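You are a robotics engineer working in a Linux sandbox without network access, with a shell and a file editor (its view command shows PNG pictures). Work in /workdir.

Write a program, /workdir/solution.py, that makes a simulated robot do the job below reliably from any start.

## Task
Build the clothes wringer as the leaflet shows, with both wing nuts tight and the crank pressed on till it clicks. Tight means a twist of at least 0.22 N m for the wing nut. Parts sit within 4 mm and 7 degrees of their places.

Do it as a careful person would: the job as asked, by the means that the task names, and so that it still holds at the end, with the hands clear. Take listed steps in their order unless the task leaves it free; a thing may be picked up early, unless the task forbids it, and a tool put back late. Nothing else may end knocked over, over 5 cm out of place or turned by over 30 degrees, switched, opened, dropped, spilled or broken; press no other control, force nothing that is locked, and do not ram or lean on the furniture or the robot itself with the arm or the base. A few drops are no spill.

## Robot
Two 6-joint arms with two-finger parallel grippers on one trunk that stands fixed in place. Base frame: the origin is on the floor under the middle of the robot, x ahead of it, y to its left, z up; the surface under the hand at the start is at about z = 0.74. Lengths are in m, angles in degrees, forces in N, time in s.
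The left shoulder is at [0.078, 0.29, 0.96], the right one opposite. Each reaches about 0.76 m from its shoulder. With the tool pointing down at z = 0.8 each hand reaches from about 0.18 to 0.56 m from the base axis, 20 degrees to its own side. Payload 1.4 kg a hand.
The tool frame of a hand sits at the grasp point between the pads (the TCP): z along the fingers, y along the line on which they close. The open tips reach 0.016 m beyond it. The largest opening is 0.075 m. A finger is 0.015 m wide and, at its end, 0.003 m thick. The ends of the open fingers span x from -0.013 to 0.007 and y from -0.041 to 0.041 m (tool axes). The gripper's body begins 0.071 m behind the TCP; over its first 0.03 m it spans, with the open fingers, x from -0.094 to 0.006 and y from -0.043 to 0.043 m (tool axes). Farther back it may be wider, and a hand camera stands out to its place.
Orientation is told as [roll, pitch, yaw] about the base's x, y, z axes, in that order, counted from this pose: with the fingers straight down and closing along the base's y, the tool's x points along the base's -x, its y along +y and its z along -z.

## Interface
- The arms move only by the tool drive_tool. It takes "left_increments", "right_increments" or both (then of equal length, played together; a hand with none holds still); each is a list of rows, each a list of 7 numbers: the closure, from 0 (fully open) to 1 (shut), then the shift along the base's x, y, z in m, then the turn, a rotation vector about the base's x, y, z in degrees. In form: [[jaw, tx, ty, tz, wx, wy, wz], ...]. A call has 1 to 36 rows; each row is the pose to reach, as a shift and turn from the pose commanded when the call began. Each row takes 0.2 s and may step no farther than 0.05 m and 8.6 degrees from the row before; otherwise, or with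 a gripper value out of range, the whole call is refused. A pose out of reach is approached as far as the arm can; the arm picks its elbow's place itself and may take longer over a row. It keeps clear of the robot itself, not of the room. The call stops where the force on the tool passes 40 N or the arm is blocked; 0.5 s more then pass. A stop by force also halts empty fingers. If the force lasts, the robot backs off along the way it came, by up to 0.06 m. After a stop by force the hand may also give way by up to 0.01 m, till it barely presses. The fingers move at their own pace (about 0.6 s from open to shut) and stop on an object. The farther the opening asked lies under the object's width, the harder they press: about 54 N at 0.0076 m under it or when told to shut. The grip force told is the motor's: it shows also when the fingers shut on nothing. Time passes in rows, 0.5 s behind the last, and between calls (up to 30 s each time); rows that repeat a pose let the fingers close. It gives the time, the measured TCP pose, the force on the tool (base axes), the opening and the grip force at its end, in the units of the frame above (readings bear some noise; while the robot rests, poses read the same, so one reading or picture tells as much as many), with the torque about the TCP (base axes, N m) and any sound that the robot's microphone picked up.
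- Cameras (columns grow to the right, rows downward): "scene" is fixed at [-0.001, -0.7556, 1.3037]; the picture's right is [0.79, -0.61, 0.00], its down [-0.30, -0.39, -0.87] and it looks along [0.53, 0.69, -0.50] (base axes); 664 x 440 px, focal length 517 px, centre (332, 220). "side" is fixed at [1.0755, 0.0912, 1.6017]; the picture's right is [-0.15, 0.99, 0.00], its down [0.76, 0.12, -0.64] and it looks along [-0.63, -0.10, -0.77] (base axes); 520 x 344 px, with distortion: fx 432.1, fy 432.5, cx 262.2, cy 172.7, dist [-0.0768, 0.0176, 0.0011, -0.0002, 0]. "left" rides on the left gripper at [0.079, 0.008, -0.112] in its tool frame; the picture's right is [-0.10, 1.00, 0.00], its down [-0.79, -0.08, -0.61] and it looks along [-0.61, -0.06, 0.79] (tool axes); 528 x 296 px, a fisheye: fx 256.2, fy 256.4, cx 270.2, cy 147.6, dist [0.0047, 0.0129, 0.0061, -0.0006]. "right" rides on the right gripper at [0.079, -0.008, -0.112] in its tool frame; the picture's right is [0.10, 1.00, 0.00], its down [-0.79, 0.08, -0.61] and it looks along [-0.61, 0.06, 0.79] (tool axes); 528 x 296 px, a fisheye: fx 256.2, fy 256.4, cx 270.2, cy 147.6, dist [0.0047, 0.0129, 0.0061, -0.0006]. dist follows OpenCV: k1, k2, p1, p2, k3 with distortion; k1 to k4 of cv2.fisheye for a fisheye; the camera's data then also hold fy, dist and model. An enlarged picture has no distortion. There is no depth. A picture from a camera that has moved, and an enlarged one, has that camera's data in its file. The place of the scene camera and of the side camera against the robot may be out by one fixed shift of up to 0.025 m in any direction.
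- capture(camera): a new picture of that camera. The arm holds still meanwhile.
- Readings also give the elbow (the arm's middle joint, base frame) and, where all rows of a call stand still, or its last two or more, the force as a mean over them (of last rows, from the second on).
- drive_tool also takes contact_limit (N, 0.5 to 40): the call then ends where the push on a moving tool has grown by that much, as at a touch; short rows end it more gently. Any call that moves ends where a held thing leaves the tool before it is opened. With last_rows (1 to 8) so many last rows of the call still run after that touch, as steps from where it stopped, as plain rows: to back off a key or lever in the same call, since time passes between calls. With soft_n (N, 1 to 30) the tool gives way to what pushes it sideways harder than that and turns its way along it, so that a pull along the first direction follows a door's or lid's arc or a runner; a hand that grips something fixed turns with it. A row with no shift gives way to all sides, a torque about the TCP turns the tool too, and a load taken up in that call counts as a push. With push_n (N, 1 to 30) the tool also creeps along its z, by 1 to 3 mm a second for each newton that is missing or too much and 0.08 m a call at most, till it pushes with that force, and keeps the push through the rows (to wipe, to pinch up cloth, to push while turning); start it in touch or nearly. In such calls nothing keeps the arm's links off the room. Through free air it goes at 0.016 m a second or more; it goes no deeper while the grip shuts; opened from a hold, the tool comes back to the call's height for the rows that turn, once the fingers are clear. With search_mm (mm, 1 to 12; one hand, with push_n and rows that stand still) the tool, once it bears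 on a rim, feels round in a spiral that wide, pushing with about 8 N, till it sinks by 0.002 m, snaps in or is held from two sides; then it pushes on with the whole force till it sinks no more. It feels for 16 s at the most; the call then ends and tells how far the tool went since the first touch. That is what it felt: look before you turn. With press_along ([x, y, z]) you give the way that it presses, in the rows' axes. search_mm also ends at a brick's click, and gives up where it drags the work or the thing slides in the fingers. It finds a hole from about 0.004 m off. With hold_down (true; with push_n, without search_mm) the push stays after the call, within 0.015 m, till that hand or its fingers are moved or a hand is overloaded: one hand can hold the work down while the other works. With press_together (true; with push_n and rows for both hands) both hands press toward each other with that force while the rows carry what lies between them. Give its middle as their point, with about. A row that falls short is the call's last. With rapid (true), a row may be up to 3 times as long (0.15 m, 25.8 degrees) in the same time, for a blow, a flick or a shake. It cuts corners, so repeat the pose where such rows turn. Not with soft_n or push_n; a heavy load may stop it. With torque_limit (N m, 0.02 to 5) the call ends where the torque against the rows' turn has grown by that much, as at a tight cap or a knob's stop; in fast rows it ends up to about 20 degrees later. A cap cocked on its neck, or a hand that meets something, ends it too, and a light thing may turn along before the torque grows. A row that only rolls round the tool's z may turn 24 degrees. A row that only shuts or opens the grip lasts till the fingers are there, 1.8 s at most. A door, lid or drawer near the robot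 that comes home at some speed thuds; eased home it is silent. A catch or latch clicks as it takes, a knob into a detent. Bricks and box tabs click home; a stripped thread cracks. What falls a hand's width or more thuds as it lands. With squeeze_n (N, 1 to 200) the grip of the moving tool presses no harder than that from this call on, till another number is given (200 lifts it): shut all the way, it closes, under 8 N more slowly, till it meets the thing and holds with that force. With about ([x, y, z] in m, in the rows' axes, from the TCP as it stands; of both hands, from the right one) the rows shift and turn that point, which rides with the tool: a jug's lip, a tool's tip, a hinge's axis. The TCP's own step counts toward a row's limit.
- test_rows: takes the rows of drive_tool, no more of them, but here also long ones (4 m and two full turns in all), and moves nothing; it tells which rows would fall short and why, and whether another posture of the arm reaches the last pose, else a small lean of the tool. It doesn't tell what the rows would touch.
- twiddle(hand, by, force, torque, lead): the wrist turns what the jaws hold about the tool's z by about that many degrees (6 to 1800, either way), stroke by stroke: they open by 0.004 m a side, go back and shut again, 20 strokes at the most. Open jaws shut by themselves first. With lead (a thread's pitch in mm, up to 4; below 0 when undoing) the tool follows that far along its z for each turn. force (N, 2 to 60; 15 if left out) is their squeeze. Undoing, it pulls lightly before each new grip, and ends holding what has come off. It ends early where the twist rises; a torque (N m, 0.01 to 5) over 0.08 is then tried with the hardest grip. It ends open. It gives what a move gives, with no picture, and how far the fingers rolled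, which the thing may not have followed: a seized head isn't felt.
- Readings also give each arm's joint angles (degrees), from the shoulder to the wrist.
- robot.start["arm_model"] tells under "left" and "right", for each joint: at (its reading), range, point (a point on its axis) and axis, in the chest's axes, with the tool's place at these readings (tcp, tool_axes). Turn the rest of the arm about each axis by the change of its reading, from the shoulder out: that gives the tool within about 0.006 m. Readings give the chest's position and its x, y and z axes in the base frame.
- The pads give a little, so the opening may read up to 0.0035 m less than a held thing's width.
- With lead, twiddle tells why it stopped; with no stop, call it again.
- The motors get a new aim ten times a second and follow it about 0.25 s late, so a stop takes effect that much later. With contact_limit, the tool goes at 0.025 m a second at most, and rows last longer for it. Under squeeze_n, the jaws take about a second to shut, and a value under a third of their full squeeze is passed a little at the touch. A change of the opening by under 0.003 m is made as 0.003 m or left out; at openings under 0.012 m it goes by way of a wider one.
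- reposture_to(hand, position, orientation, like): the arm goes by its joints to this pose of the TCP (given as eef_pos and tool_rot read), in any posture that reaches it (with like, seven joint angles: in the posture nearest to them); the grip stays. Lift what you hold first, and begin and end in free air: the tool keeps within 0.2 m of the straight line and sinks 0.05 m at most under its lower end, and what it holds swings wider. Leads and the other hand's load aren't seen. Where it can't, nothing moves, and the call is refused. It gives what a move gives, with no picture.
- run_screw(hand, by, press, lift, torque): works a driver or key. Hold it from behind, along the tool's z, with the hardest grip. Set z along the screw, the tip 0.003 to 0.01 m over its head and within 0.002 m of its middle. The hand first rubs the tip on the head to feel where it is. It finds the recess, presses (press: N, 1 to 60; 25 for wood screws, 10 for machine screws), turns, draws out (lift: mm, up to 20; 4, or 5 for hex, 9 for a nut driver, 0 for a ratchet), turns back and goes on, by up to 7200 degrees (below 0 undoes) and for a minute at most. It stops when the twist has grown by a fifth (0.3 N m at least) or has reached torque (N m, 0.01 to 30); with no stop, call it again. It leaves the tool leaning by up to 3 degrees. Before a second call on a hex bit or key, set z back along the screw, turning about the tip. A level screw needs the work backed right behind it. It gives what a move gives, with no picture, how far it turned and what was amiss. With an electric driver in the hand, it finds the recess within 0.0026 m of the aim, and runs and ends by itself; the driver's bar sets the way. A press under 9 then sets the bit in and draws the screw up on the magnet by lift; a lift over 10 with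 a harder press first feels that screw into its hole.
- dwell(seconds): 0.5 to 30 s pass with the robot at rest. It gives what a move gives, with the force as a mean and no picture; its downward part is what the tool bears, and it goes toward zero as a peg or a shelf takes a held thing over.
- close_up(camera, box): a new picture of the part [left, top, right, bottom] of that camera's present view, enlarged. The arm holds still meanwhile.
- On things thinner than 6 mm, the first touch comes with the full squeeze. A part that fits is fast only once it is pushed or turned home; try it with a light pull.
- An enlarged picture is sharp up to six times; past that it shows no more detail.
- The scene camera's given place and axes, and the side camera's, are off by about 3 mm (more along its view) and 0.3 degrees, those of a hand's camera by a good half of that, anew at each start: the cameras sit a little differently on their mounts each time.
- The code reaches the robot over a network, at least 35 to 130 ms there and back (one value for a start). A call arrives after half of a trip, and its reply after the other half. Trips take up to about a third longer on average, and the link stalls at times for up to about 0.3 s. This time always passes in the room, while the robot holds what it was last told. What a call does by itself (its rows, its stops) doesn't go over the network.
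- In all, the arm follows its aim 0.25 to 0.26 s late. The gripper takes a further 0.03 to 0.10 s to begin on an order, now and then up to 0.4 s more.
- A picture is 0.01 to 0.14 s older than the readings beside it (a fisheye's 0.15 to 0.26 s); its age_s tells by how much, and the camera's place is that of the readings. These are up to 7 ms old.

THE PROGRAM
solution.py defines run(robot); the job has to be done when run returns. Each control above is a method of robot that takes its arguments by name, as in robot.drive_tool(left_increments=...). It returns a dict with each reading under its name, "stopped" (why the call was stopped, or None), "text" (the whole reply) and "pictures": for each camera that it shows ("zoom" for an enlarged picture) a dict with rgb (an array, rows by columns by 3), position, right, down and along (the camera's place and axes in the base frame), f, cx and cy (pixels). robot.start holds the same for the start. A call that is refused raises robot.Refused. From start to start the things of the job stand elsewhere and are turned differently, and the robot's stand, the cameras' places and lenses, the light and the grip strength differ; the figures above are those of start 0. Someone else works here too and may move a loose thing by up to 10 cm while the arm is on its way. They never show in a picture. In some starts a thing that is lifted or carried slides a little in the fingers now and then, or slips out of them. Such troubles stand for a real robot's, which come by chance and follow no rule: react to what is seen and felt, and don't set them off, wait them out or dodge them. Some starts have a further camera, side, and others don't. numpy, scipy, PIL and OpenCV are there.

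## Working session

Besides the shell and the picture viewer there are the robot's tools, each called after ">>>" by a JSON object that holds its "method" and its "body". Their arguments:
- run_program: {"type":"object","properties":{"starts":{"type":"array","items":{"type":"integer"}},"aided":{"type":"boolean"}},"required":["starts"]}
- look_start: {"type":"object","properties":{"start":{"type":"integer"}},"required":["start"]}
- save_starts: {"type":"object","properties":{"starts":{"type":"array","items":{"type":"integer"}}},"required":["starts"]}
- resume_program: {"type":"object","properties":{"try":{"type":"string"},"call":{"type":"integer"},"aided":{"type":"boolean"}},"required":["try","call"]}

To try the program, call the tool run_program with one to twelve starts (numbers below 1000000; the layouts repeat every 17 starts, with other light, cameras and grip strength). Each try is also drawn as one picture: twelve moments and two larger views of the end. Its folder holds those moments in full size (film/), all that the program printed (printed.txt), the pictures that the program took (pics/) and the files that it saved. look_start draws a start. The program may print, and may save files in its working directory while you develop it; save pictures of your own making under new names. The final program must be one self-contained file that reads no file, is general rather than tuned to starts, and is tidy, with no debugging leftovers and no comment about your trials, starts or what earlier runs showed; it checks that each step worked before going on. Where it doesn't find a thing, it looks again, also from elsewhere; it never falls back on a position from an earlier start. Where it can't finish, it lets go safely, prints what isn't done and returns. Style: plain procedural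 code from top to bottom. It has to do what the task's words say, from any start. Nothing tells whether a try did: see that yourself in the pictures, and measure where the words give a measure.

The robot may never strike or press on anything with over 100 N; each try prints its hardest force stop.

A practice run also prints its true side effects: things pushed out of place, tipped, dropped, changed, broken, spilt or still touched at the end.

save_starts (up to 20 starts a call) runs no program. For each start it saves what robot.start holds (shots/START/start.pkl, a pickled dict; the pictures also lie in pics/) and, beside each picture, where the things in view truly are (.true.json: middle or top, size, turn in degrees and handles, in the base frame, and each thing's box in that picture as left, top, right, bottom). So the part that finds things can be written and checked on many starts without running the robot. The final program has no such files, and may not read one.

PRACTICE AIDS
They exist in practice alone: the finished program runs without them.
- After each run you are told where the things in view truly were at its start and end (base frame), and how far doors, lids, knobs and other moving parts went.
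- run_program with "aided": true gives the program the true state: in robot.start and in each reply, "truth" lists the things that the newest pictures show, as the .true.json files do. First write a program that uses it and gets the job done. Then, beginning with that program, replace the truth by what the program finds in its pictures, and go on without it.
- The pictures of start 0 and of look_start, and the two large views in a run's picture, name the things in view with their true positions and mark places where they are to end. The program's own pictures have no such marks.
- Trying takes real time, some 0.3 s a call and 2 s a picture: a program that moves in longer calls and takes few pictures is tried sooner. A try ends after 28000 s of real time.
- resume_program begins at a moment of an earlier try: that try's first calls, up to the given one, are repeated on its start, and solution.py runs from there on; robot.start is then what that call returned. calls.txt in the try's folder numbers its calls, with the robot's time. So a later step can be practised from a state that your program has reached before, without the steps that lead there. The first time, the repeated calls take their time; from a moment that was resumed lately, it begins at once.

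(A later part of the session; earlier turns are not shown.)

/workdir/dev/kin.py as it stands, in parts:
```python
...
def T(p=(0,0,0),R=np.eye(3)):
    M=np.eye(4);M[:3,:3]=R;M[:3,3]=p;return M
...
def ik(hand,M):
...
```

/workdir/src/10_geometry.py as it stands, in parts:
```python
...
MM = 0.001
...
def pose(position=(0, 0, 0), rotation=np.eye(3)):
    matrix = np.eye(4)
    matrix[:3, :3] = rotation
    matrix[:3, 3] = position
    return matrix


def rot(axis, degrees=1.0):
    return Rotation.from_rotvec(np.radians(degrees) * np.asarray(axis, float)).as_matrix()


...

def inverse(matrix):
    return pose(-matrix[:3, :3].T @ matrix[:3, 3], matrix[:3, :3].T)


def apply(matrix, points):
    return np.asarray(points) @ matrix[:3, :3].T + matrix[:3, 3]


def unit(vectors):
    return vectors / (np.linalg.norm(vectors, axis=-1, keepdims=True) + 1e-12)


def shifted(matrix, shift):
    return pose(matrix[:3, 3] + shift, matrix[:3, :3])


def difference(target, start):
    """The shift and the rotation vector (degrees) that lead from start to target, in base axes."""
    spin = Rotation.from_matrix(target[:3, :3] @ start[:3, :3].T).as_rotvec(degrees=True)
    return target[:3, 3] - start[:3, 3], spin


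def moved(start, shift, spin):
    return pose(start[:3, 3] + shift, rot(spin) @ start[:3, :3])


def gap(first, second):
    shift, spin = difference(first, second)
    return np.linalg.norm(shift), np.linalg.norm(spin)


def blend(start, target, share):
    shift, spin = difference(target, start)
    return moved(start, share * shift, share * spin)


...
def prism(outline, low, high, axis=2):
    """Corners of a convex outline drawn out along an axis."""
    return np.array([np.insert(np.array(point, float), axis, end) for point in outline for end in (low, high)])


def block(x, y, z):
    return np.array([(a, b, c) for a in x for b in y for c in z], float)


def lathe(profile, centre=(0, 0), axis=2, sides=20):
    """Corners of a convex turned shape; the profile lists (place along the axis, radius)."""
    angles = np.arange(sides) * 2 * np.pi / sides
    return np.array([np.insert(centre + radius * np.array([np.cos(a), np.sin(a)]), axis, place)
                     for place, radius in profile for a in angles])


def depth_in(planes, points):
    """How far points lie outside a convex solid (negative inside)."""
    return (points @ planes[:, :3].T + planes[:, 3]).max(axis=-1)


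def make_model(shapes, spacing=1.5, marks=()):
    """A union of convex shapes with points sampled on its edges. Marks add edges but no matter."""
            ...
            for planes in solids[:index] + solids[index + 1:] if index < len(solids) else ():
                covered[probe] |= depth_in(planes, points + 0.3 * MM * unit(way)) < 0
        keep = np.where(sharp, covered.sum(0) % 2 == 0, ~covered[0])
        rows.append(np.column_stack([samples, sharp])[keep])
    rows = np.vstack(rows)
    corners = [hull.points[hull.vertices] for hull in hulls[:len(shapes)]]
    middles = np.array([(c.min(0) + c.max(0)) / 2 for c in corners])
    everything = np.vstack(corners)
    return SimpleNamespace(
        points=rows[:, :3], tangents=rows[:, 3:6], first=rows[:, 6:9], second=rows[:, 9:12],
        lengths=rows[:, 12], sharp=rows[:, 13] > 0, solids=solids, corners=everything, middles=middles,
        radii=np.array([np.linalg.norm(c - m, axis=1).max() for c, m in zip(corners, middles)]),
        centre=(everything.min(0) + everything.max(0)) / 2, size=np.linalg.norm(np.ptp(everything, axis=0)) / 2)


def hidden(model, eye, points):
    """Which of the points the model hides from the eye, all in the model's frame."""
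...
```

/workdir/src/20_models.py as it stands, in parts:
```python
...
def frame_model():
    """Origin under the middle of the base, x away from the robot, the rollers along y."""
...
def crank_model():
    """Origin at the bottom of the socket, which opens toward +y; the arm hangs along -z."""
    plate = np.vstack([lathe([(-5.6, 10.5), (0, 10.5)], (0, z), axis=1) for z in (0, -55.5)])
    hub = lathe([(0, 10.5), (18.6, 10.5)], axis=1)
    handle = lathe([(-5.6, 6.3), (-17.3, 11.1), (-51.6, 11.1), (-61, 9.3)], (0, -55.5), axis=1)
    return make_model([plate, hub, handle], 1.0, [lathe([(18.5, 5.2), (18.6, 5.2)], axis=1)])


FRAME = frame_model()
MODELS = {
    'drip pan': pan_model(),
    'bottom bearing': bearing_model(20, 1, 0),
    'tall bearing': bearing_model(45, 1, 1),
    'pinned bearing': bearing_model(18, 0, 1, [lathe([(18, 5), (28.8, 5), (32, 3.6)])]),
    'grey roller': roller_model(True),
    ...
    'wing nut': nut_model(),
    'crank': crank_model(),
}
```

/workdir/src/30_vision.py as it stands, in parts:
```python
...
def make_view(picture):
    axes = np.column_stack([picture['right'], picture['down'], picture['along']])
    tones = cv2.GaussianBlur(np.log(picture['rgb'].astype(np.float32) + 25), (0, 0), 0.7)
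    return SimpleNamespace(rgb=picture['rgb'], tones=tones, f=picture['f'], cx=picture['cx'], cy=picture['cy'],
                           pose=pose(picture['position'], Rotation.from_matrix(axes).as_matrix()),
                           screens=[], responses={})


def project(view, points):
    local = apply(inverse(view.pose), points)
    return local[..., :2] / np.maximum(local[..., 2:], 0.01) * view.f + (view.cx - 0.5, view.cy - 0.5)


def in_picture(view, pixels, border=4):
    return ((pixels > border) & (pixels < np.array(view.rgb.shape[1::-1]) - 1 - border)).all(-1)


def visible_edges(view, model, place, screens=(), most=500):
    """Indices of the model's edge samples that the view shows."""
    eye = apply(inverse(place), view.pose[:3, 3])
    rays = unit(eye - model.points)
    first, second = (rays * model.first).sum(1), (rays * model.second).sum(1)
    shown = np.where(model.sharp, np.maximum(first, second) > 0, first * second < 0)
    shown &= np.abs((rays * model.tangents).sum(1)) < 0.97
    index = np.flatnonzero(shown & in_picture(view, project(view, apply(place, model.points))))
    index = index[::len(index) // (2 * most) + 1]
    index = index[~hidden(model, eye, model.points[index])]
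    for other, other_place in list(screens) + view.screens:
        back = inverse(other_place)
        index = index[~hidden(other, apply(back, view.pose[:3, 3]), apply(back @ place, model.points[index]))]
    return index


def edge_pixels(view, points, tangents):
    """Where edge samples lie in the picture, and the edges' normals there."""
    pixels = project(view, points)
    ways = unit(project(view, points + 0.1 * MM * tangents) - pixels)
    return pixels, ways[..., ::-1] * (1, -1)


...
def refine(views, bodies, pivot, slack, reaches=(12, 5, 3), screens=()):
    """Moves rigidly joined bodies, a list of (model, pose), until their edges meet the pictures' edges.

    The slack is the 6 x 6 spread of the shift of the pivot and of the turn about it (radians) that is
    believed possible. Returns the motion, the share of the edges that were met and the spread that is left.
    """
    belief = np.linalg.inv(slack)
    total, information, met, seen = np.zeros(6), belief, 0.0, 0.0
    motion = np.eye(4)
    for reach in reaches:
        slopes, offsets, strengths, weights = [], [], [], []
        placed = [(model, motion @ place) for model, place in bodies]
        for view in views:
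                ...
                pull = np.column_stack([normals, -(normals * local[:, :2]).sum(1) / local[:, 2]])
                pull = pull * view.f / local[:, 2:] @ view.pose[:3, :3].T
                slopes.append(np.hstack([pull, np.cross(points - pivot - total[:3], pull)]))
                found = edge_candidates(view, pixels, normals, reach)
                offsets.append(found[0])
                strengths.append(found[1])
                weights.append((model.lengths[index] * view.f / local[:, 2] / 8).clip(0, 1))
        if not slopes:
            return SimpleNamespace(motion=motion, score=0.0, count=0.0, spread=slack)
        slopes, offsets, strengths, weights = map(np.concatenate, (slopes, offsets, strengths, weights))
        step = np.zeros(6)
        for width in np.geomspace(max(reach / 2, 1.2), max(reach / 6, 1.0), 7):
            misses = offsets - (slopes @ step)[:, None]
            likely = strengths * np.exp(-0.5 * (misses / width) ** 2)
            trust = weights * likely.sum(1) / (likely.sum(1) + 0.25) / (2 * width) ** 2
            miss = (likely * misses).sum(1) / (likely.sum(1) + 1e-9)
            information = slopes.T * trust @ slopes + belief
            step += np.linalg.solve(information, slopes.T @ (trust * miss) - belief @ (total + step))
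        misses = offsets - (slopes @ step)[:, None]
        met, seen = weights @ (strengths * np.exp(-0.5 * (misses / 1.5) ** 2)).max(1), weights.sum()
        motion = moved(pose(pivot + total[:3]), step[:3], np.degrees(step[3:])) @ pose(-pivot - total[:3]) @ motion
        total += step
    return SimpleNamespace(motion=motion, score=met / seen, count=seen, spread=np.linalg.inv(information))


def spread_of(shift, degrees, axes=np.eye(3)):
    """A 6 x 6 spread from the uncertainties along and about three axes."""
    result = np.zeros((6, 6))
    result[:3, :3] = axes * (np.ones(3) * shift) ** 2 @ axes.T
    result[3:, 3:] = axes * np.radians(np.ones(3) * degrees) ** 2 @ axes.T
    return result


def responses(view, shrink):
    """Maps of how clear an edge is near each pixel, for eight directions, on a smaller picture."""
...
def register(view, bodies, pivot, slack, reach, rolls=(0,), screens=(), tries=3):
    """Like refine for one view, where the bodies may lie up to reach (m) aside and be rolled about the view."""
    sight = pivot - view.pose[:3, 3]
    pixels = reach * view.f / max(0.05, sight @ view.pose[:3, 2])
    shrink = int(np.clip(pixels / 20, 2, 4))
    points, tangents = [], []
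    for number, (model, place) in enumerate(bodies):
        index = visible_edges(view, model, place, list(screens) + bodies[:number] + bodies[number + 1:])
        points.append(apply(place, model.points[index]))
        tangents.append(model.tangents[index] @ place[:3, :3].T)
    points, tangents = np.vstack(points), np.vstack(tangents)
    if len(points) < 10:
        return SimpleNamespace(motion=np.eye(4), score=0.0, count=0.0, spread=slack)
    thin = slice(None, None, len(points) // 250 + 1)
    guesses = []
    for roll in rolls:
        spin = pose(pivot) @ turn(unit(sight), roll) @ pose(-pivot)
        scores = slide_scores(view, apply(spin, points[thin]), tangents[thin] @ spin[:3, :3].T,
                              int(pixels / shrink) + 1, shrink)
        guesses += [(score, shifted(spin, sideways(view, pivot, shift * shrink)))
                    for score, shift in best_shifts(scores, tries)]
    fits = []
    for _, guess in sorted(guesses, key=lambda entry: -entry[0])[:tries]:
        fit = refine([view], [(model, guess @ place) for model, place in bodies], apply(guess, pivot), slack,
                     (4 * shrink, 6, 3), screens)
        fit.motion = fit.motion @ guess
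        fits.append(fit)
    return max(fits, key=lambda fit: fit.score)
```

View /workdir/v/s.png

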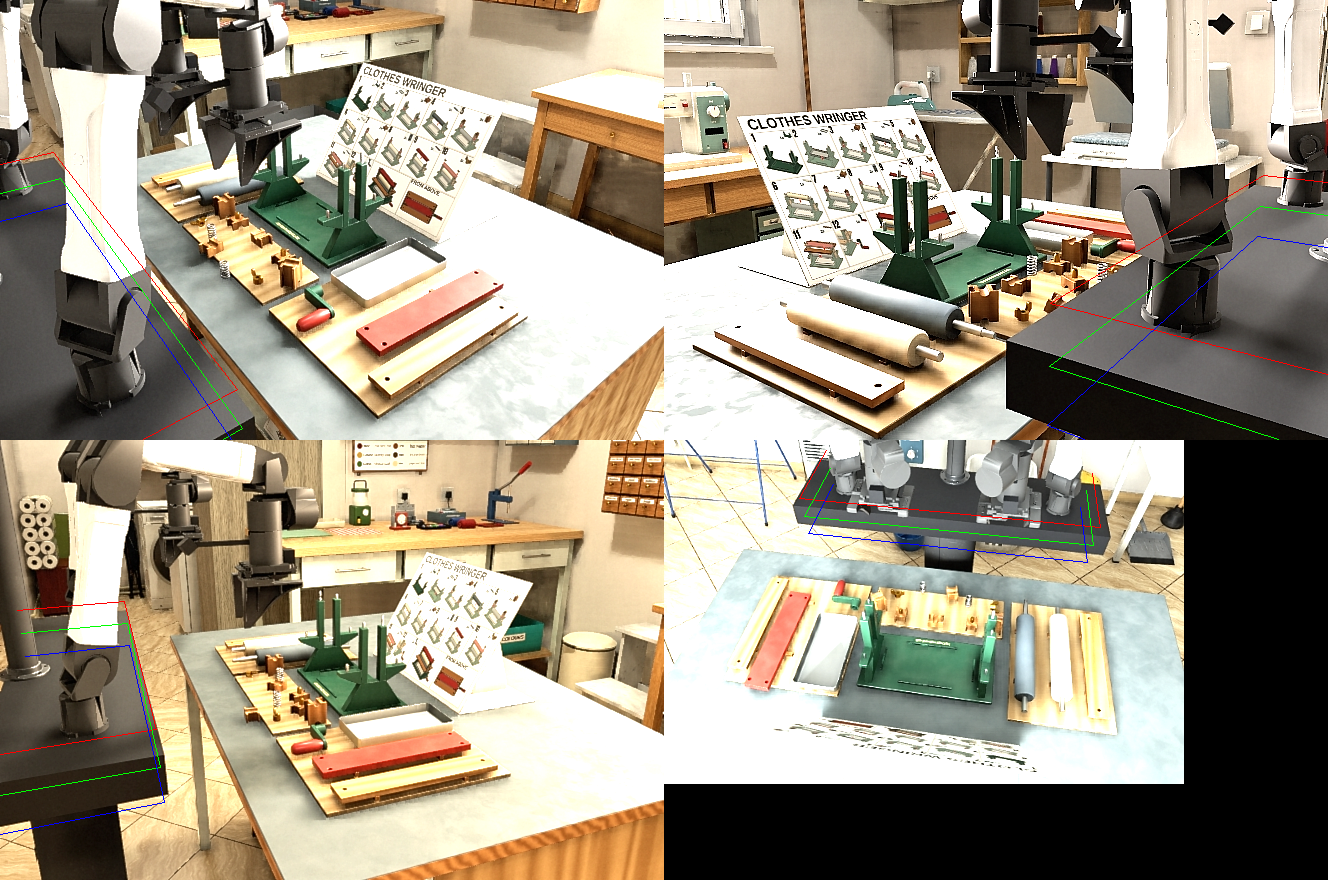

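```bash
cd /workdir && python3 - <<'E'
import re
p='src/10_geometry.py';s=open(p).read()
s=s.replace('''    return SimpleNamespace(
        points=rows[:, :3], tangents=rows[:, 3:6], first=rows[:, 6:9], second=rows[:, 9:12],
        lengths=rows[:, 12], sharp=rows[:, 13] > 0, solids=solids, corners=everything, middles=middles,
''','''    outline = np.vstack([everything, rows[:, :3]])
    outline = outline[np.unique(np.round(outline / (2 * spacing * MM)), axis=0, return_index=True)[1]]
    return SimpleNamespace(
        points=rows[:, :3], tangents=rows[:, 3:6], first=rows[:, 6:9], second=rows[:, 9:12],
        lengths=rows[:, 12], sharp=rows[:, 13] > 0, solids=solids, middles=middles, outline=outline,
        corners=everything[ConvexHull(everything).vertices], boxes=np.array([(c.min(0), c.max(0)) for c in corners]),
''')
s=s.replace('''def inverse(matrix):
    return pose(-matrix[:3, :3].T @ matrix[:3, 3], matrix[:3, :3].T)


def apply(matrix, points):
    return np.asarray(points) @ matrix[:3, :3].T + matrix[:3, 3]
''','''def inverse(matrix):
    return np.linalg.inv(matrix)


def apply(matrix, points):
    """Carries a point or a list of points by a pose, or a list of points by each of many poses."""
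    shift = matrix[:3, 3] if matrix.ndim == 2 else matrix[:, None, :3, 3]
    return np.asarray(points) @ np.swapaxes(matrix[..., :3, :3], -1, -2) + shift
''')
s=s.replace('''def shifted(matrix, shift):
    return pose(matrix[:3, 3] + shift, matrix[:3, :3])
''','''def shifted(matrix, shift):
    return pose(shift) @ matrix
''')
s+='''

def distances(model, points, cap):
    """How far points lie from the model, up to the cap, all in the model's frame."""
    flat = points.reshape(-1, 3)
    result = np.full(len(flat), cap)
    near = np.arange(len(flat))
    for axis, (low, high) in enumerate(zip(model.boxes[:, 0].min(0), model.boxes[:, 1].max(0))):
        near = near[np.abs(flat[near, axis] - (low + high) / 2) < (high - low) / 2 + cap]
    columns = flat[near].T.copy()
    for planes, (low, high) in zip(model.solids, model.boxes) if len(near) else ():
        inside = near[((columns > low[:, None] - cap) & (columns < high[:, None] + cap)).all(0)]
        if len(inside):
            result[inside] = np.minimum(result[inside], depth_in(planes, flat[inside]))
    return result.reshape(points.shape[:-1])


def clearance(movers, places, obstacles, cap=0.012):
    """The least distance, up to the cap, between the movers at each of their places and the obstacles.

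    Movers and obstacles are lists of (model, pose); the movers' poses are relative to the places.
    """
    result = np.full(len(places), cap)
    for model, offset in movers:
        poses = places @ offset
        centres = apply(poses, model.centre[None])[:, 0]
        for other, place in obstacles:
            local = apply(inverse(place), centres)[:, None]
            apart = np.maximum(other.boxes[:, 0] - local, local - other.boxes[:, 1]).clip(0)
            near = np.flatnonzero((np.linalg.norm(apart, axis=2).min(1) < model.size + cap) & (result > -2 * MM))
            for some in np.array_split(near, len(near) // 300 + 1) if len(near) else ():
                relative = inverse(place) @ poses[some]
                ours = distances(other, apply(relative, model.outline), cap).min(1)
                theirs = distances(model, apply(inverse(relative), other.outline), cap).min(1)
                result[some] = np.minimum.reduce([result[some], ours, theirs])
    return result
'''
open(p,'w').write(s)
p='src/20_models.py';s=open(p).read()
s=s.replace('''FRAME = frame_model()
''','''def finger_model(side):
    """In tool axes, with the pad's face at y = 0."""
    sections = [(16, 6.5, -0.3, 0, 1.9), (4, 6.8, -10.6, 0, 4.3), (-10, 7.2, -23.7, 0.6, 6.3),
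                (-25, 7.6, -37, 1.4, 11.1), (-40, 8, -48.2, 2.2, 17.2), (-52, 8.4, -69.1, 2.8, 22.1),
                (-62, 8.6, -93.7, 3.3, 22.5), (-71, 8.6, -93.7, 3.3, 22.5)]
    rings = [block((front, back), (side * inner, side * outer), (z,)) for z, front, back, inner, outer in sections]
    return make_model([np.vstack(pair) for pair in zip(rings, rings[1:])], 1.2)


def hand_model():
    """The gripper behind its fingers, with the camera on its stalk, in tool axes."""
    return make_model([block((-92, 7), (-44, 44), (-88, -65)), lathe([(-195, 30), (-88, 30)], (-44, 0), sides=10),
                       block((-100, -70), (-17, 17), (-122, -88)), block((-16, 70), (-12, 12), (-126, -114)),
                       prism([(63, -121), (83, -105.5), (98, -125), (78, -140.5)], -21, 21, axis=1)], 2.5)


def stand_model():
    """The robot's platform, its mast and the feet of its arms, in the base frame."""
    feet = [lathe([(890, 55), (1030, 55)], (65, y), sides=8) for y in (300, -300)]
    return make_model([block((-100, 145), (-450, 450), (810, 895)), block((-100, 20), (-50, 50), (895, 1500)), *feet], 8)


FRAME = frame_model()
FINGERS = {side: finger_model(side) for side in (1, -1)}
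HAND = hand_model()
STAND = stand_model()
WRIST = make_model([block((-36, 62), (-36, 36), (-38, 110))], 5)
FOREARM = make_model([block((-35, 75), (-36, 36), (-35, 225))], 6)
LEAFLET = make_model([block((115, 300), (-230, 230), (0, 330))], 10)
''')
s=s.replace("""    'crank': crank_model(),
""","""    'crank': crank_model(),
    'parts board': make_model([block((-60, 60), (-165, 165), (0, 8))], 2.5),
""")
open(p,'w').write(s)
E
cat > src/40_arms.py <<'E'


# ---------------------------------------------------------------- the arms and what is known of the cell

cell = SimpleNamespace()

OPENING = 0.075
TOOL_DOWN = np.diag([-1.0, 1.0, -1.0])
LINKS = ((0, 0, 0), (0.02, 0, 0), (0, 0, 0.264), (0, 0, 0.2524), (0, 0, 0.0738), (0, 0, 0.1665))
AXES = (Z, Y, Y, Y, -X, Z)
TCP_ASIDE = 0.044
JOINT_LOW = np.array([-120, -85, 4, -74, -82, -118])
JOINT_HIGH = np.array([120, 115, 158, 101, 82, 118])
LAG = np.array([0.25, 0.55, 0.55, 0.45, 0.45, 0.4])


def link_poses(arm, joints):
    """The poses of the arm's foot and its six links; the last is the tool's."""
    poses = [pose(arm.foot)]
    for link, axis, angle in zip(LINKS, AXES, joints):
        poses.append(poses[-1] @ pose(link, rot(axis, angle)))
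    return poses[:-1] + [poses[-1] @ pose(TCP_ASIDE * X)]


def tool_at(arm, joints):
    return link_poses(arm, joints)[-1]


def joints_for(arm, tools):
    """The joint angles for one or many tool poses; out of reach, the elbow's angle is negative."""
    x, z = tools[..., :3, 0], tools[..., :3, 2]
    centre = tools[..., :3, 3] - TCP_ASIDE * x - LINKS[5][2] * z - arm.foot
    heading = np.arctan2(centre[..., 1], centre[..., 0])
    out = np.stack([np.cos(heading), np.sin(heading), 0 * heading], -1)
    swing = np.arcsin((z * np.cross(Z, out)).sum(-1).clip(-1, 1))
    pitch = np.arctan2((z * out).sum(-1), z[..., 2]) % (2 * np.pi)
    reach = (centre * out).sum(-1) - LINKS[1][0] - LINKS[4][2] * np.sin(pitch)
    height = centre[..., 2] - LINKS[4][2] * np.cos(pitch)
    upper, fore = LINKS[2][2], LINKS[3][2]
    bend = (reach ** 2 + height ** 2 - upper ** 2 - fore ** 2) / (2 * upper * fore)
    elbow = np.where(bend < 1, np.arccos(bend.clip(-1, 1)), 1 - bend)
    shoulder = np.arctan2(reach, height) - np.arctan2(fore * np.sin(elbow), upper + fore * np.cos(elbow))
    unrolled = np.cos(pitch)[..., None] * out - np.sin(pitch)[..., None] * Z
    roll = np.arctan2((x * np.cross(z, unrolled)).sum(-1), (x * unrolled).sum(-1))
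    return np.degrees(np.stack([heading, shoulder, elbow, pitch - shoulder - elbow, swing, roll], -1))


def leeway(joints):
    """Degrees to the nearest joint limit; near a stretched elbow they count less."""
    room = np.minimum(joints - JOINT_LOW, JOINT_HIGH - joints)
    return np.minimum(room.min(-1), (joints[..., 2] - 14) / 2)


def tool_pose(position, tilt=0, yaw=0, roll=0):
    """A tool pose that points down, rolled about itself, tilted away from the robot and then turned."""
    return pose(position, rot(Z, yaw) @ rot(Y, -tilt) @ rot(Z, roll) @ TOOL_DOWN)


def take_readings(reply):
    for arm in cell.arms:
        angles = Rotation.from_euler('xyz', reply[arm.name + '_tool_rot'], degrees=True)
        arm.reading = pose(reply[arm.name + '_eef_pos'], angles.as_matrix() @ TOOL_DOWN)
        arm.joints = joints_for(arm, arm.reading)
        arm.width = reply[arm.name + '_gripper_width']
        arm.force = np.array(reply[arm.name + '_wrist_force'])
        arm.torque = np.array(reply[arm.name + '_torque'])


def other_arm(arm):
    return cell.arms[arm is cell.arms[0]]


# The motors' readings miss the true poses. A Kalman filter learns a small twist of every link of both arms
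# from the pictures. It also holds the errors of the frame's pose and of the subject, the part in work.

ARM_ERRORS = 53
FRAME_ERRORS = slice(2 * ARM_ERRORS, 2 * ARM_ERRORS + 6)
SUBJECT_ERRORS = slice(2 * ARM_ERRORS + 6, 2 * ARM_ERRORS + 12)
LOCAL_DOUBT = np.r_[[1.2 * MM] * 3, [np.radians(0.25)] * 3]


def arm_doubts():
    """The sizes expected of the links' twists, of the joints' sag and of what these leave unexplained."""
    twists = [np.r_[[2 * MM] * 3, np.radians((0.5 if link < 4 else 1.5) + 1.5 * np.abs(axis))]
              for link, axis in enumerate((0 * Z, *AXES))]
    return np.r_[np.concatenate(twists), np.radians([0.2, 0.2, 0.5, 0.5, 0.5]), LOCAL_DOUBT]


def carried(place, point):
    """Turns a twist in the axes of a pose into the shift of a point and the turn, in base axes."""
    axes = place[:3, :3]
    return np.block([[axes, np.cross(axes.T, point - place[:3, 3]).T], [np.zeros((3, 3)), axes]])


def error_effects(arm, joints, point):
    """How each of the arm's errors shifts a point that rides with the tool, and turns the tool."""
    links = link_poses(arm, joints)
    effects = [carried(link, point) for link in links]
    origins = np.array([link[:3, 3] for link in links])
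    masses = ((1.4, origins[2:4].mean(0)), (1.0, origins[3:5].mean(0)), (1.2, origins[5:].mean(0)))
    for joint in range(1, 6):
        axis = links[joint + 1][:3, :3] @ AXES[joint]
        load = sum(mass * np.cross(centre - origins[joint + 1], -9.8 * Z) @ axis
                   for mass, centre in masses[min(joint - 1, 2):])
        effects.append(effects[joint + 1][:, 3:] @ AXES[joint][:, None] * load)
    return np.hstack(effects + [carried(pose(origins[6]), point)])


def true_pose(arm, reading=None):
    reading = arm.reading if reading is None else reading
    error = error_effects(arm, joints_for(arm, reading), reading[:3, 3]) @ cell.errors[arm.errors]
    return moved(reading, error[:3], np.degrees(error[3:]))


def reading_for(arm, true):
    reading = true
    for _ in range(4):
        reading = moved(reading, *difference(true, true_pose(arm, reading)))
    return reading


def rough_readings(arm, trues):
    """Like reading_for, for many poses, with the errors of the arm's present posture."""
    return trues @ inverse(true_pose(arm)) @ arm.reading


def age_errors():
    """The unexplained part of an arm's error fades as the arm leaves the posture where it was seen."""
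    for arm in cell.arms:
        kept = np.exp(-np.linalg.norm(arm.joints - arm.seen_joints) / 150 - 0.004)
        local = np.arange(arm.errors.stop - 6, arm.errors.stop)
        cell.errors[local] *= kept
        cell.doubt[local] *= kept
        cell.doubt[:, local] *= kept
        cell.doubt[local, local] += (1 - kept ** 2) * LOCAL_DOUBT ** 2
        arm.seen_joints = arm.joints


def set_doubt(errors, spread):
    cell.doubt[errors] = cell.doubt[:, errors] = 0
    cell.doubt[errors, errors] = spread


def make_thing(kind, place, holder=None):
    """A part's pose is kept relative to its holder: an arm, the frame, or none for a loose part."""
    return SimpleNamespace(kind=kind, model=FRAME if kind == 'frame' else MODELS[kind], pose=place, holder=holder)


def place_of(thing):
    if thing.holder is None:
        return thing.pose
    return (cell.frame.pose if thing.holder is cell.frame else true_pose(thing.holder)) @ thing.pose


def hand_over(thing, holder):
    """Keeps the thing where it is, but relative to another holder."""
    place = place_of(thing)
    thing.pose, thing.holder = np.eye(4), holder
    thing.pose = inverse(place_of(thing)) @ place


def held_by(holder):
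    return [thing for thing in cell.things if thing.holder is holder]


def bodies_of(things):
    return [(thing.model, place_of(thing)) for thing in things]


def gripper(width):
    return [(FINGERS[side], pose(side * width / 2 * Y)) for side in (1, -1)] + [(HAND, np.eye(4))]


def arm_bodies(arm):
    tool, links = true_pose(arm), link_poses(arm, arm.joints)
    return [(model, tool @ offset) for model, offset in gripper(arm.width)] + [(WRIST, links[4]), (FOREARM, links[3])]


def set_up(robot):
    cell.robot = robot
    cell.arms = [SimpleNamespace(name=name, side=side, foot=np.array([0.06, 0.3 * side, 0]) + robot.start['chest position'],
                                 errors=slice(number * ARM_ERRORS, (number + 1) * ARM_ERRORS), sag=np.zeros(6))
                 for number, (name, side) in enumerate((('left', 1), ('right', -1)))]
    take_readings(robot.start)
    for arm in cell.arms:
        arm.lens = robot.start['pictures'][arm.name]
        arm.mount = inverse(arm.reading) @ make_view(arm.lens).pose
        arm.command, arm.opening, arm.seen_joints = arm.reading, min(arm.width, OPENING), arm.joints
    cell.doubt = np.diag(np.r_[arm_doubts(), arm_doubts(), np.zeros(12)] ** 2)
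    cell.errors = np.zeros(len(cell.doubt))
    cell.frame, cell.subject, cell.things, cell.fixtures = None, None, [], [(STAND, np.eye(4))]
    cell.table = 0.74
E
cat > src/50_motion.py <<'E'


# ---------------------------------------------------------------- moving

def drive(arm, commands, pace=0.04, **options):
    """Leads the arm through commanded poses, at most pace (m) a row. Returns why it was stopped, if it was."""
    path = []
    for start, end in zip([arm.command] + list(commands), commands):
        length, angle = gap(start, end)
        count = int(max(length / pace, angle / min(7.5, 400 * pace))) + 1
        path += [blend(start, end, step / count) for step in range(1, count + 1)]
    while path:
        count = next((n for n, place in enumerate(path) if n == 36 or gap(place, arm.command)[1] > 95), len(path))
        closure = float(np.clip(1 - arm.opening / OPENING, 0, 1))
        rows = [[closure, *np.concatenate(difference(place, arm.command)).tolist()] for place in path[:count]]
        reply = cell.robot.drive_tool(**{arm.name + '_increments': rows}, **options)
        take_readings(reply)
        if reply['stopped']:
            arm.command = arm.reading
            return reply['stopped']
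        arm.command, path = path[count - 1], path[count:]
    return None


def drive_freely(arm, commands, pace=0.04):
    stopped = drive(arm, commands, pace)
    if stopped:
        raise RuntimeError(f'the {arm.name} arm was stopped: {stopped}')


def set_jaws(arm, opening, **options):
    arm.opening = min(opening, OPENING)
    drive(arm, [arm.command], **options)


def joint_line(start, end, step=5):
    return np.linspace(start, end, int(np.abs(end - start).max() / step) + 2)[1:]


def follow(arm, postures, pace=0.04):
    """Moves through joint postures, leading each joint by its sag and by the lag that its friction gives."""
    ways = np.zeros(6)
    last, commands = arm.joints, []
    lead = joints_for(arm, arm.command) - arm.joints
    for joints in postures:
        moving = np.abs(joints - last) > 0.15
        ways, last = np.where(moving, np.sign(joints - last), ways), np.where(moving, joints, last)
        commands.append(tool_at(arm, joints + np.where(ways == 0, lead, arm.sag + ways * LAG)))
    drive_freely(arm, commands + commands[-1:], pace)
    arm.sag = np.where(ways == 0, arm.sag, joints_for(arm, arm.command) - arm.joints - ways * LAG)


def glide(arm, *targets, pace=0.02):
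    """Moves the tool along straight lines through true poses."""
    start, postures = arm.reading, []
    for target in targets:
        end = reading_for(arm, target)
        length, angle = gap(start, end)
        count = int(max(length / pace, angle / 6)) + 1
        postures += [joints_for(arm, blend(start, end, step / count)) for step in range(1, count + 1)]
        start = end
    follow(arm, postures, 1.5 * pace)


def settle(arm, target, way=-Z, tolerance=0.4 * MM, tries=4):
    """Brings the tool to a true pose, arriving along the way.

    The joints stick and slip, so the same short approach is repeated, each time with the miss made good.
    """
    wanted = reading_for(arm, target)
    joints = joints_for(arm, wanted)
    ways = np.where(joints >= joints_for(arm, shifted(wanted, -5 * MM * way)) - 1e-6, 1, -1)
    if abs(way[2]) > 0.99:
        ways[4:] = -1, -1
    for _ in range(tries):
        command = joints + arm.sag + ways * LAG
        back, end = tool_at(arm, command - ways * (2 * LAG + 0.7)), tool_at(arm, command)
        drive_freely(arm, [back, back, blend(back, end, 0.6), end, end])
        arm.sag = arm.sag + joints - arm.joints
        length, angle = gap(arm.reading, wanted)
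        if length < tolerance and angle < 600 * tolerance:
            break


def surroundings(arm, but=()):
    """The bodies that the arm must keep clear of."""
    things = [thing for thing in cell.things if thing.holder is not arm and not any(thing is other for other in but)]
    return bodies_of(things) + cell.fixtures + arm_bodies(other_arm(arm))


def height_of(movers, places):
    """The height of the movers' lowest corner at each place."""
    corners = np.vstack([apply(offset, model.corners) for model, offset in movers])
    return (places[:, 2, :3] @ corners.T).min(1) + places[:, 2, 3]


def room_along(arm, postures, width=None):
    """The clearance of the arm, with what it holds, at each of the postures."""
    links = np.array([link_poses(arm, joints) for joints in postures])
    tools = links[:, 6] @ inverse(arm.reading) @ true_pose(arm)
    movers = gripper(arm.width if width is None else width) + [(thing.model, thing.pose) for thing in held_by(arm)]
    obstacles = surroundings(arm)
    cap = 0.025
    return np.minimum.reduce([clearance(movers, tools, obstacles, cap), height_of(movers, tools) - cell.table - 8 * MM,
                              clearance([(WRIST, np.eye(4))], links[:, 4], obstacles, cap),
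                              clearance([(FOREARM, np.eye(4))], links[:, 3], obstacles[len(obstacles) - 5:], cap)])


def ways_off(arm, reading):
    """Runs of postures that lead from a pose into more open space, nearest first."""
    back = -reading[:3, 2]
    homeward = unit((arm.foot - reading[:3, 3]) * (1, 1, 0))
    runs = [[]]
    for shift in (0.04 * Z, 0.05 * back, 0.1 * Z, 0.07 * (Z + homeward), 0.11 * back, 0.18 * Z, 0.15 * Z + 0.1 * homeward,
                  0.25 * Z + 0.1 * homeward, 0.12 * Z + 0.2 * homeward):
        run = [joints_for(arm, shifted(reading, share * shift)) for share in (0.25, 0.5, 0.75, 1)]
        if leeway(np.array(run)).min() > -3:
            runs.append(run)
    return runs


def route(arm, goal):
    """Joint postures that take the arm clear of everything to a true pose, or None."""
    start, end = arm.joints, joints_for(arm, reading_for(arm, goal))
    if leeway(end) < -4:
        return None
    ends = np.array([tool_at(arm, joints) for joints in (start, end)])
    tight = room_along(arm, [start, end])
    marks = np.array([(0, 0, 0), (0.05, 0, -0.06), (-0.05, 0.04, -0.06)])

    def lines(corners):
        return np.vstack([joint_line(a, b, 2.0) for a, b in zip(corners, corners[1:])])

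    def is_clear(corners):
        postures = lines(corners)
        points = apply(np.array([tool_at(arm, joints) for joints in postures]), marks)
        away = np.linalg.norm(points[:, None] - apply(ends, marks), axis=3).max(2)
        needed = (np.minimum(tight, 0.012) - 2.5 * MM + 0.12 * away).min(1).clip(None, 0.02)
        return all((room_along(arm, postures[part]) >= needed[part]).all() for part in (slice(None, None, -5), slice(None)))

    outs = [run for run in ([start] + run for run in ways_off(arm, ends[0])) if len(run) == 1 or is_clear(run)]
    ins = [run for run in (run[::-1] + [end] for run in ways_off(arm, ends[1])) if len(run) == 1 or is_clear(run)]
    plans = [out + into for out in outs for into in ins]
    for pull in (0.4, 0.8, 1.0):
        for out, into in ((outs[-1], ins[-1]), (outs[len(outs) // 2], ins[len(ins) // 2])):
            middle = (out[-1] + into[0]) / 2
            raised = np.r_[middle[0], -15, 80, 85, middle[4:]]
            plans.append(out + [middle + pull * (raised - middle)] + into)
    plans.sort(key=lambda corners: np.abs(np.diff(corners, axis=0)[:, :4]).max(1).sum())
    return next((lines(corners) for corners in plans if is_clear(corners)), None)


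def travel(arm, goal):
    postures = route(arm, goal)
    if postures is None:
        raise RuntimeError(f'no clear way for the {arm.name} arm')
    points = np.array([tool_at(arm, joints) for joints in [arm.joints, *postures]])
    steps = np.array([max(length / 0.035, angle / 6.5) for length, angle in map(gap, points, points[1:])])
    times = np.cumsum(steps * (1 + 1.5 * (room_along(arm, postures) < 0.02)))
    count = int(times[-1]) + 1
    moments = np.linspace(0, times[-1], count + 1)[1:]
    follow(arm, np.column_stack([np.interp(moments, np.r_[0, times], column)
                                 for column in np.vstack([arm.joints, postures]).T]), 0.048)


def rest_pose(arm):
    return tool_pose((0.2, 0.42 * arm.side, 1.04), 5, 35 * arm.side)


def park(arm):
    if gap(true_pose(arm), rest_pose(arm))[0] > 0.04:
        travel(arm, rest_pose(arm))
E
python3 - <<'E'
import sys;sys.path.insert(0,'/workdir/dev')
from tools import *
t=time.time();G=load('10','20','30','40','50');print(time.time()-t);globals().update(G)
import kin
np.set_printoptions(suppress=True,precision=3,linewidth=200)
S=pickle.load(open('/workdir/shots/0/start.pkl','rb'));set_up(SimpleNamespace(start=S))
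for a in cell.arms: print(a.joints,kin.ik(a.name,a.reading),gap(tool_at(a,a.joints),a.reading),joints_for(a,rest_pose(a)))
print({k:len(m.outline) for k,m in {**MODELS,'F':FRAME,'f':FINGERS[1],'h':HAND,'s':STAND,'w':WRIST,'l':LEAFLET}.items()})
cell.frame=make_thing('frame',pose((.555,.01,.74)));cell.things.append(cell.frame)
a=cell.arms[0]
for g in (rest_pose(a),tool_pose((.555,.136,.87),45),tool_pose((.4,.136,.77),0,60)):
    t=time.time();r=route(a,g);print(None if r is None else len(r),time.time()-t)
E
```

```text
0.8351876735687256
[-28.376  10.792  76.651  92.322  -0.441 -28.077] [28.376 10.793 90.387 78.585 89.559 28.077] (np.float64(1.3877787807814457e-16), np.float64(2.1236877639591257e-14)) [ 39.834 -12.387  87.401 100.004  -0.421   4.815]
[30.717 15.03  71.495 93.135  0.38  30.518] [30.717 15.031 85.231 79.398 89.62  30.518] (np.float64(1.2412670766236366e-16), np.float64(2.3232750626682453e-14)) [-39.834 -12.387  87.401 100.004   0.421  -4.815]
{'drip pan': 248, 'bottom bearing': 324, 'tall bearing': 528, 'pinned bearing': 420, 'grey roller': 2604, 'cream roller': 2484, 'spring': 456, 'bridge': 492, 'feed board': 464, 'wing nut': 516, 'crank': 1095, 'parts board': 364, 'F': 2936, 'f': 345, 'h': 638, 's': 658, 'w': 128, 'l': 192}
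35 0.02478957176208496
36 0.12656402587890625
30 0.12129902839660645
```

```bash
cd /workdir && python3 - <<'E'
p='src/30_vision.py';s=open(p).read()
s=s.replace("return SimpleNamespace(motion=motion, score=0.0, count=0.0, spread=slack)","return SimpleNamespace(motion=motion, score=0.0, count=0.0, information=0 * belief)")
s=s.replace("return SimpleNamespace(motion=np.eye(4), score=0.0, count=0.0, spread=slack)","return SimpleNamespace(motion=np.eye(4), score=0.0, count=0.0, information=0 * slack)")
s=s.replace("score=met / seen, count=seen, spread=np.linalg.inv(information))","score=met / seen, count=seen, information=information - belief)")
s=s.replace("Returns the motion, the share of the edges that were met and the spread that is left.","Returns the motion, the share of the edges that were met and the information gained.")
open(p,'w').write(s)
p='src/50_motion.py';s=open(p).read()
s=s.replace("obstacles[len(obstacles) - 5:]","arm_bodies(other_arm(arm))")
s=s.replace("tool_pose((0.2, 0.42 * arm.side, 1.04), 5, 35 * arm.side)","tool_pose((0.27, 0.42 * arm.side, 1.05), 20, 25 * arm.side)")
open(p,'w').write(s)
E
cat > src/60_sight.py <<'E'


# ---------------------------------------------------------------- looking with the hands' cameras

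GOOD_FIT = 0.42


def snap(arm, point, radius):
    """An enlarged picture of what lies within the radius of a point."""
    local = apply(inverse(true_pose(arm) @ arm.mount), point)
    aside = np.hypot(*local[:2])
    middle = (arm.lens['cx'], arm.lens['cy']) + arm.lens['f'] * np.arctan2(aside, local[2]) * unit(local[:2])
    half = np.clip(arm.lens['f'] * np.arctan2(radius, np.linalg.norm(local)), 25, 145)
    size = np.array(arm.lens['rgb'].shape[1::-1])
    middle = middle.clip(half, size - half)
    box = [int(edge) for edge in (*(middle - half), *(middle + half))]
    view = make_view(cell.robot.close_up(camera=arm.name, box=box)['pictures']['zoom'])
    view.arm, view.reading = arm, arm.reading
    age_errors()
    update_view(view)
    return view


def update_view(view):
    tool = true_pose(view.arm, view.reading)
    view.pose = tool @ view.arm.mount
    view.screens = [(model, tool @ offset) for model, offset in gripper(view.arm.width)] + arm_bodies(other_arm(view.arm))


def find_fingers(arm):
    """Corrects the camera's place on the hand from where it shows the fingers."""
    view = snap(arm, apply(true_pose(arm), -0.015 * Z), 0.06)
    view.pose, view.screens = arm.mount, [(HAND, np.eye(4))]
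    fit = refine([view], gripper(arm.width)[:2], arm.mount[:3, 3], spread_of(2 * MM, 0.15), (14, 8, 4, 3))
    if fit.score > 0.3:
        arm.mount = inverse(fit.motion) @ arm.mount


def apparent_effects(view, thing, pivot):
    """How the filter's errors shift and turn a thing against the view."""
    effects = np.zeros((6, len(cell.errors)))
    effects[:, view.arm.errors] = -error_effects(view.arm, joints_for(view.arm, view.reading), pivot)
    if cell.frame in (thing, thing.holder):
        effects[:, FRAME_ERRORS] = carried(cell.frame.pose, pivot)
    elif thing.holder is not None:
        effects[:, thing.holder.errors] += error_effects(thing.holder, thing.holder.joints, pivot)
    if thing is cell.subject:
        effects[:, SUBJECT_ERRORS] = carried(place_of(thing) @ pose(thing.model.centre), pivot)
    return effects


def take_up(thing, shift, degrees):
    """Makes the thing the subject, its pose in doubt by so much along and about the base's axes."""
    cell.subject = thing
    set_doubt(SUBJECT_ERRORS, spread_of(shift, degrees, place_of(thing)[:3, :3].T))


def doubt_frame(shift, degrees):
    """The frame may have slid or turned on the table."""
    cell.doubt[FRAME_ERRORS, FRAME_ERRORS] += spread_of((shift, shift, shift / 20), (degrees / 20, degrees / 20, degrees))


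def fit_in(view, thing, boldness=1.0):
    """Fits a thing to the view near its expected pose."""
    place = place_of(thing)
    screens = bodies_of(other for other in cell.things if other is not thing)
    shown = visible_edges(view, thing.model, place, screens)
    pivot = apply(place, thing.model.points[shown].mean(0) if len(shown) else thing.model.centre)
    effects = apparent_effects(view, thing, pivot)
    slack = boldness ** 2 * (2 * effects @ cell.doubt @ effects.T + spread_of(0.7 * MM, 0.3))
    across, sight = view.pose[:3, :2], unit(pivot - view.pose[:3, 3])
    reach = 2 * np.sqrt(np.trace(across.T @ slack[:3, :3] @ across))
    roll = min(12, 1.5 * np.degrees(np.sqrt(sight @ slack[3:, 3:] @ sight)))
    rolls = np.linspace(-roll, roll, 1 + 2 * int(roll / (1.5 if thing.model.size > 0.1 else 4)))
    fit = register(view, [(thing.model, place)], pivot, slack, reach, rolls if len(rolls) > 1 else (0,), screens)
    fit.pivot, fit.effects = pivot, effects
    return fit


def learn(view, thing, fit):
    """Updates the filter, and the poses that it looks after, with a fit."""
    shift, spin = difference(fit.motion @ pose(fit.pivot), pose(fit.pivot))
    depth = np.linalg.norm(fit.pivot - view.pose[:3, 3])
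    flaws = spread_of(depth * np.array([0.001, 0.001, 0.003]), 0.1 + 0.01 / thing.model.size, view.pose[:3, :3])
    information = np.linalg.solve(np.eye(6) + fit.information @ flaws, fit.information)
    linked = cell.doubt @ fit.effects.T
    gain = linked @ np.linalg.solve(np.eye(6) + information @ fit.effects @ linked, information)
    cell.errors += gain @ np.r_[shift, np.radians(spin)]
    cell.doubt -= gain @ linked.T
    cell.doubt = (cell.doubt + cell.doubt.T) / 2
    for body, errors, centre in ((cell.frame, FRAME_ERRORS, 0), (cell.subject, SUBJECT_ERRORS, 1)):
        if body is not None:
            pivot, twist = pose(centre * body.model.centre), cell.errors[errors]
            body.pose = body.pose @ pivot @ pose(twist[:3], rot(np.degrees(twist[3:]))) @ inverse(pivot)
        cell.errors[errors] = 0
    update_view(view)


def observe(view, thing, least=12):
    """Measures the frame or the subject in the view. Tells whether it was found there."""
    for boldness in (1, 4):
        fit = fit_in(view, thing, boldness)
        if fit.count < least:
            return False
        if fit.score > GOOD_FIT:
            if boldness > 1:
                errors = FRAME_ERRORS if thing is cell.frame else SUBJECT_ERRORS
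                cell.doubt[errors, errors] *= 4
            learn(view, thing, fit)
            return True
    return False


def directions(leans, bearings):
    """Unit vectors that lean from the vertical by so many degrees, toward each of the bearings."""
    return [rot(Z, bearing) @ rot(Y, lean) @ Z for lean in leans for bearing in bearings]


def look_from(arm, point, distance, sides, wanted=None):
    """Moves the camera to see a point from one of the sides, the earlier the better. Tells whether it could.

    The wanted points, if given, should not be hidden.
    """
    tools, merits = [], []
    screens = bodies_of(cell.things) + arm_bodies(other_arm(arm))
    for rank, side in enumerate(sides):
        eye = point + distance * side
        blocked = 0 if wanted is None else np.any([hidden(model, apply(inverse(place), eye), apply(inverse(place), wanted))
                                                   for model, place in screens], axis=0).mean()
        for raised in (15, 5):
            aim = rot(X, raised) @ Z
            facing = Rotation.align_vectors([-side], [aim])[0].as_matrix()
            for roll in range(0, 360, 20):
                tools.append(pose(eye, rot(side, roll) @ facing) @ inverse(arm.mount))
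                merits.append(raised / 3 - 15 * rank / len(sides) - 60 * blocked)
    tools = np.array(tools)
    joints = joints_for(arm, rough_readings(arm, tools))
    merits += leeway(joints).clip(None, 12) - np.abs(joints - arm.joints).max(1) / 20 - np.abs(joints[:, 5]) / 15
    movers = gripper(arm.width) + [(thing.model, thing.pose) for thing in held_by(arm)]
    usable = np.flatnonzero((leeway(joints) > 2) & (height_of(movers, tools) > cell.table + 0.03))
    usable = usable[clearance(movers, tools[usable], surroundings(arm), 0.025) > 0.02]
    for index in usable[np.argsort(-merits[usable])][:12]:
        if route(arm, tools[index]) is not None:
            travel(arm, tools[index])
            return True
    return False
E
cat > src/65_search.py <<'E'


# ---------------------------------------------------------------- finding things on the table

UPRIGHT = np.eye(3)
BEARING_RESTS = [UPRIGHT, rot(X, 180), rot(X, 90), rot(Y, 90), rot(Y, -90)]


def resting(kind, rotation, point, level):
    """The pose of a part that is turned so and rests at that level, its middle over the point."""
    model = FRAME if kind == 'frame' else MODELS[kind]
    middle = rotation @ model.centre
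    return pose((point[0] - middle[0], point[1] - middle[1], level - (model.corners @ rotation[2]).min()), rotation)


def masked_responses(view, shrink, known):
    """The edge maps of the view, blank where known bodies are."""
    maps = responses(view, shrink).copy()
    mask = np.zeros(maps.shape[1:], np.uint8)
    for model, place in list(known) + view.screens:
        for corners in model.pieces:
            points = apply(place, corners)
            if apply(inverse(view.pose), points)[:, 2].min() > 0.02:
                cv2.fillConvexPoly(mask, cv2.convexHull(((project(view, points) + 0.5) / shrink).astype(np.int32)), 1)
    mask = cv2.dilate(mask, np.ones((3, 3)))
    mask[[0, -1]] = mask[:, [0, -1]] = 1
    maps[:, mask > 0] = 0.1
    return maps


def scan(view, maps, shrink, model, place, offsets):
    """The best of the offsets from a pose for the model's edges, as (score, pose)."""
    index = visible_edges(SimpleNamespace(**{**vars(view), 'screens': []}), model, place, most=120, anywhere=True)
    index = index[np.searchsorted(np.cumsum(model.lengths[index]), np.linspace(0.005, 0.995, 90) * model.lengths[index].sum())]
    points = apply(place, model.points[index])
    normals = edge_pixels(view, points, model.tangents[index] @ place[:3, :3].T)[1]
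    ways = np.round(np.arctan2(normals[:, 1], normals[:, 0]) * 8 / np.pi).astype(int) % 8
    points = apply(inverse(view.pose), points).astype(np.float32)
    for some, kept in ((slice(2, None, 5), len(offsets) // 12 + 1), (slice(None), 1)):
        x, y, z = points[some].T[:, None] + (offsets @ view.pose[:3, :3]).astype(np.float32).T[:, :, None]
        scale = np.float32(view.f / shrink) / np.maximum(z, 0.02)
        rows = (y * scale + (view.cy / shrink + 0.5)).astype(np.int32).clip(0, maps.shape[1] - 1)
        columns = (x * scale + (view.cx / shrink + 0.5)).astype(np.int32).clip(0, maps.shape[2] - 1)
        scores = maps[ways[some], rows, columns].mean(1)
        offsets, best = offsets[np.argsort(-scores)[:kept]], scores.max()
    return best, shifted(place, offsets[0])


def candidates(view, kind, rotations, level, low, high, known=(), count=6):
    """The likeliest poses of a kind of thing whose middle lies between two corners of the table's plane."""
    model = FRAME if kind == 'frame' else MODELS[kind]
    step, tile = (4 * MM, 0.12) if model.size > 0.1 else (1.6 * MM, 0.05)
    depth = np.linalg.norm(np.r_[(np.array(low) + high) / 2, level] - view.pose[:3, 3])
    shrink = int(np.clip(round(0.7 * step * view.f / depth), 1, 6))
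    maps = masked_responses(view, shrink, known)
    steps = np.arange(-tile / 2, tile / 2, step)
    offsets = block(steps, steps, (0,))
    found = []
    for centre in block(*(np.arange(a + tile / 2, b + tile / 2, tile) for a, b in zip(low, high)), (level,)):
        if in_picture(view, project(view, centre), -0.4 * tile * view.f / depth):
            found += [scan(view, maps, shrink, model, resting(kind, rotation, centre, level), offsets) for rotation in rotations]
    chosen = []
    for score, place in sorted(found, key=lambda entry: -entry[0]):
        alike = sum(np.linalg.norm(apply(place, model.centre) - apply(other, model.centre)) < 0.012 for other in chosen)
        if alike < 2 and len(chosen) < count:
            chosen.append(place)
    return chosen


def turned(rotations, first, last, step):
    return [rot(Z, yaw) @ rotation for rotation in rotations for yaw in np.arange(first, last, step)]
E
python3 - <<'E'
p='/workdir/src/10_geometry.py';s=open(p).read()
s=s.replace("middles=middles, outline=outline,","middles=middles, outline=outline, pieces=corners,")
open(p,'w').write(s)
p='/workdir/src/30_vision.py';s=open(p).read()
s=s.replace("def visible_edges(view, model, place, screens=(), most=500):","def visible_edges(view, model, place, screens=(), most=500, anywhere=False):")
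s=s.replace("index = np.flatnonzero(shown & in_picture(view, project(view, apply(place, model.points))))","index = np.flatnonzero(shown)\n    if not anywhere:\n        index = index[in_picture(view, project(view, apply(place, model.points[index])))]")
s=s.replace("for other, other_place in list(screens) + view.screens:","for other, other_place in () if anywhere else list(screens) + view.screens:")
s=s.replace('''"""Indices of the model's edge samples that the view shows."""''','''"""Indices of the model's edge samples that the view shows; with anywhere, if nothing else were in the way."""''')
open(p,'w').write(s)
p='/workdir/src/65_search.py';s=open(p).read()
s=s.replace("SimpleNamespace(**{**vars(view), 'screens': []})","view")
open(p,'w').write(s)
E
cat > dev/t2.py <<'E'
from tools import *
G=load('10','20','30','40','50','60','65');globals().update(G)
np.set_printoptions(suppress=True,precision=3,linewidth=200)
for s in range(17):
    S=pickle.load(open(f'/workdir/shots/{s}/start.pkl','rb'));set_up(SimpleNamespace(start=S))
    tr=[t for t in json.load(open(f'/workdir/shots/{s}/pics/000_scene.true.json')) if 'frame' in t['name']][0]['centre']
    v=make_view(S['pictures']['scene']);t=time.time()
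    C=candidates(v,'frame',turned([UPRIGHT],-18,19,6),.74,(.3,-.3),(.78,.3))
    fits=[(refine([v],[(FRAME,p)],apply(p,FRAME.centre),spread_of(.015,(.3,.3,4)),(6,4,3)),p) for p in C]
    fits.sort(key=lambda f:-f[0].score);f,p=fits[0];P=f.motion@p
    print(s,round(time.time()-t,1),np.array([f.score for f,p in fits]),(P[:3,3]-tr+[0,0,.103])*1e3,difference(P,np.eye(4))[1])
E
cd dev; python3 t2.py
```

```text
Traceback (most recent call last):
  File "/workdir/dev/t2.py", line 6, in <module>
    tr=[t for t in json.load(open(f'/workdir/shots/{s}/pics/000_scene.true.json')) if 'frame' in t['name']][0]['centre']
                                                                                                 ~^^^^^^^^
TypeError: string indices must be integers, not 'str'
```

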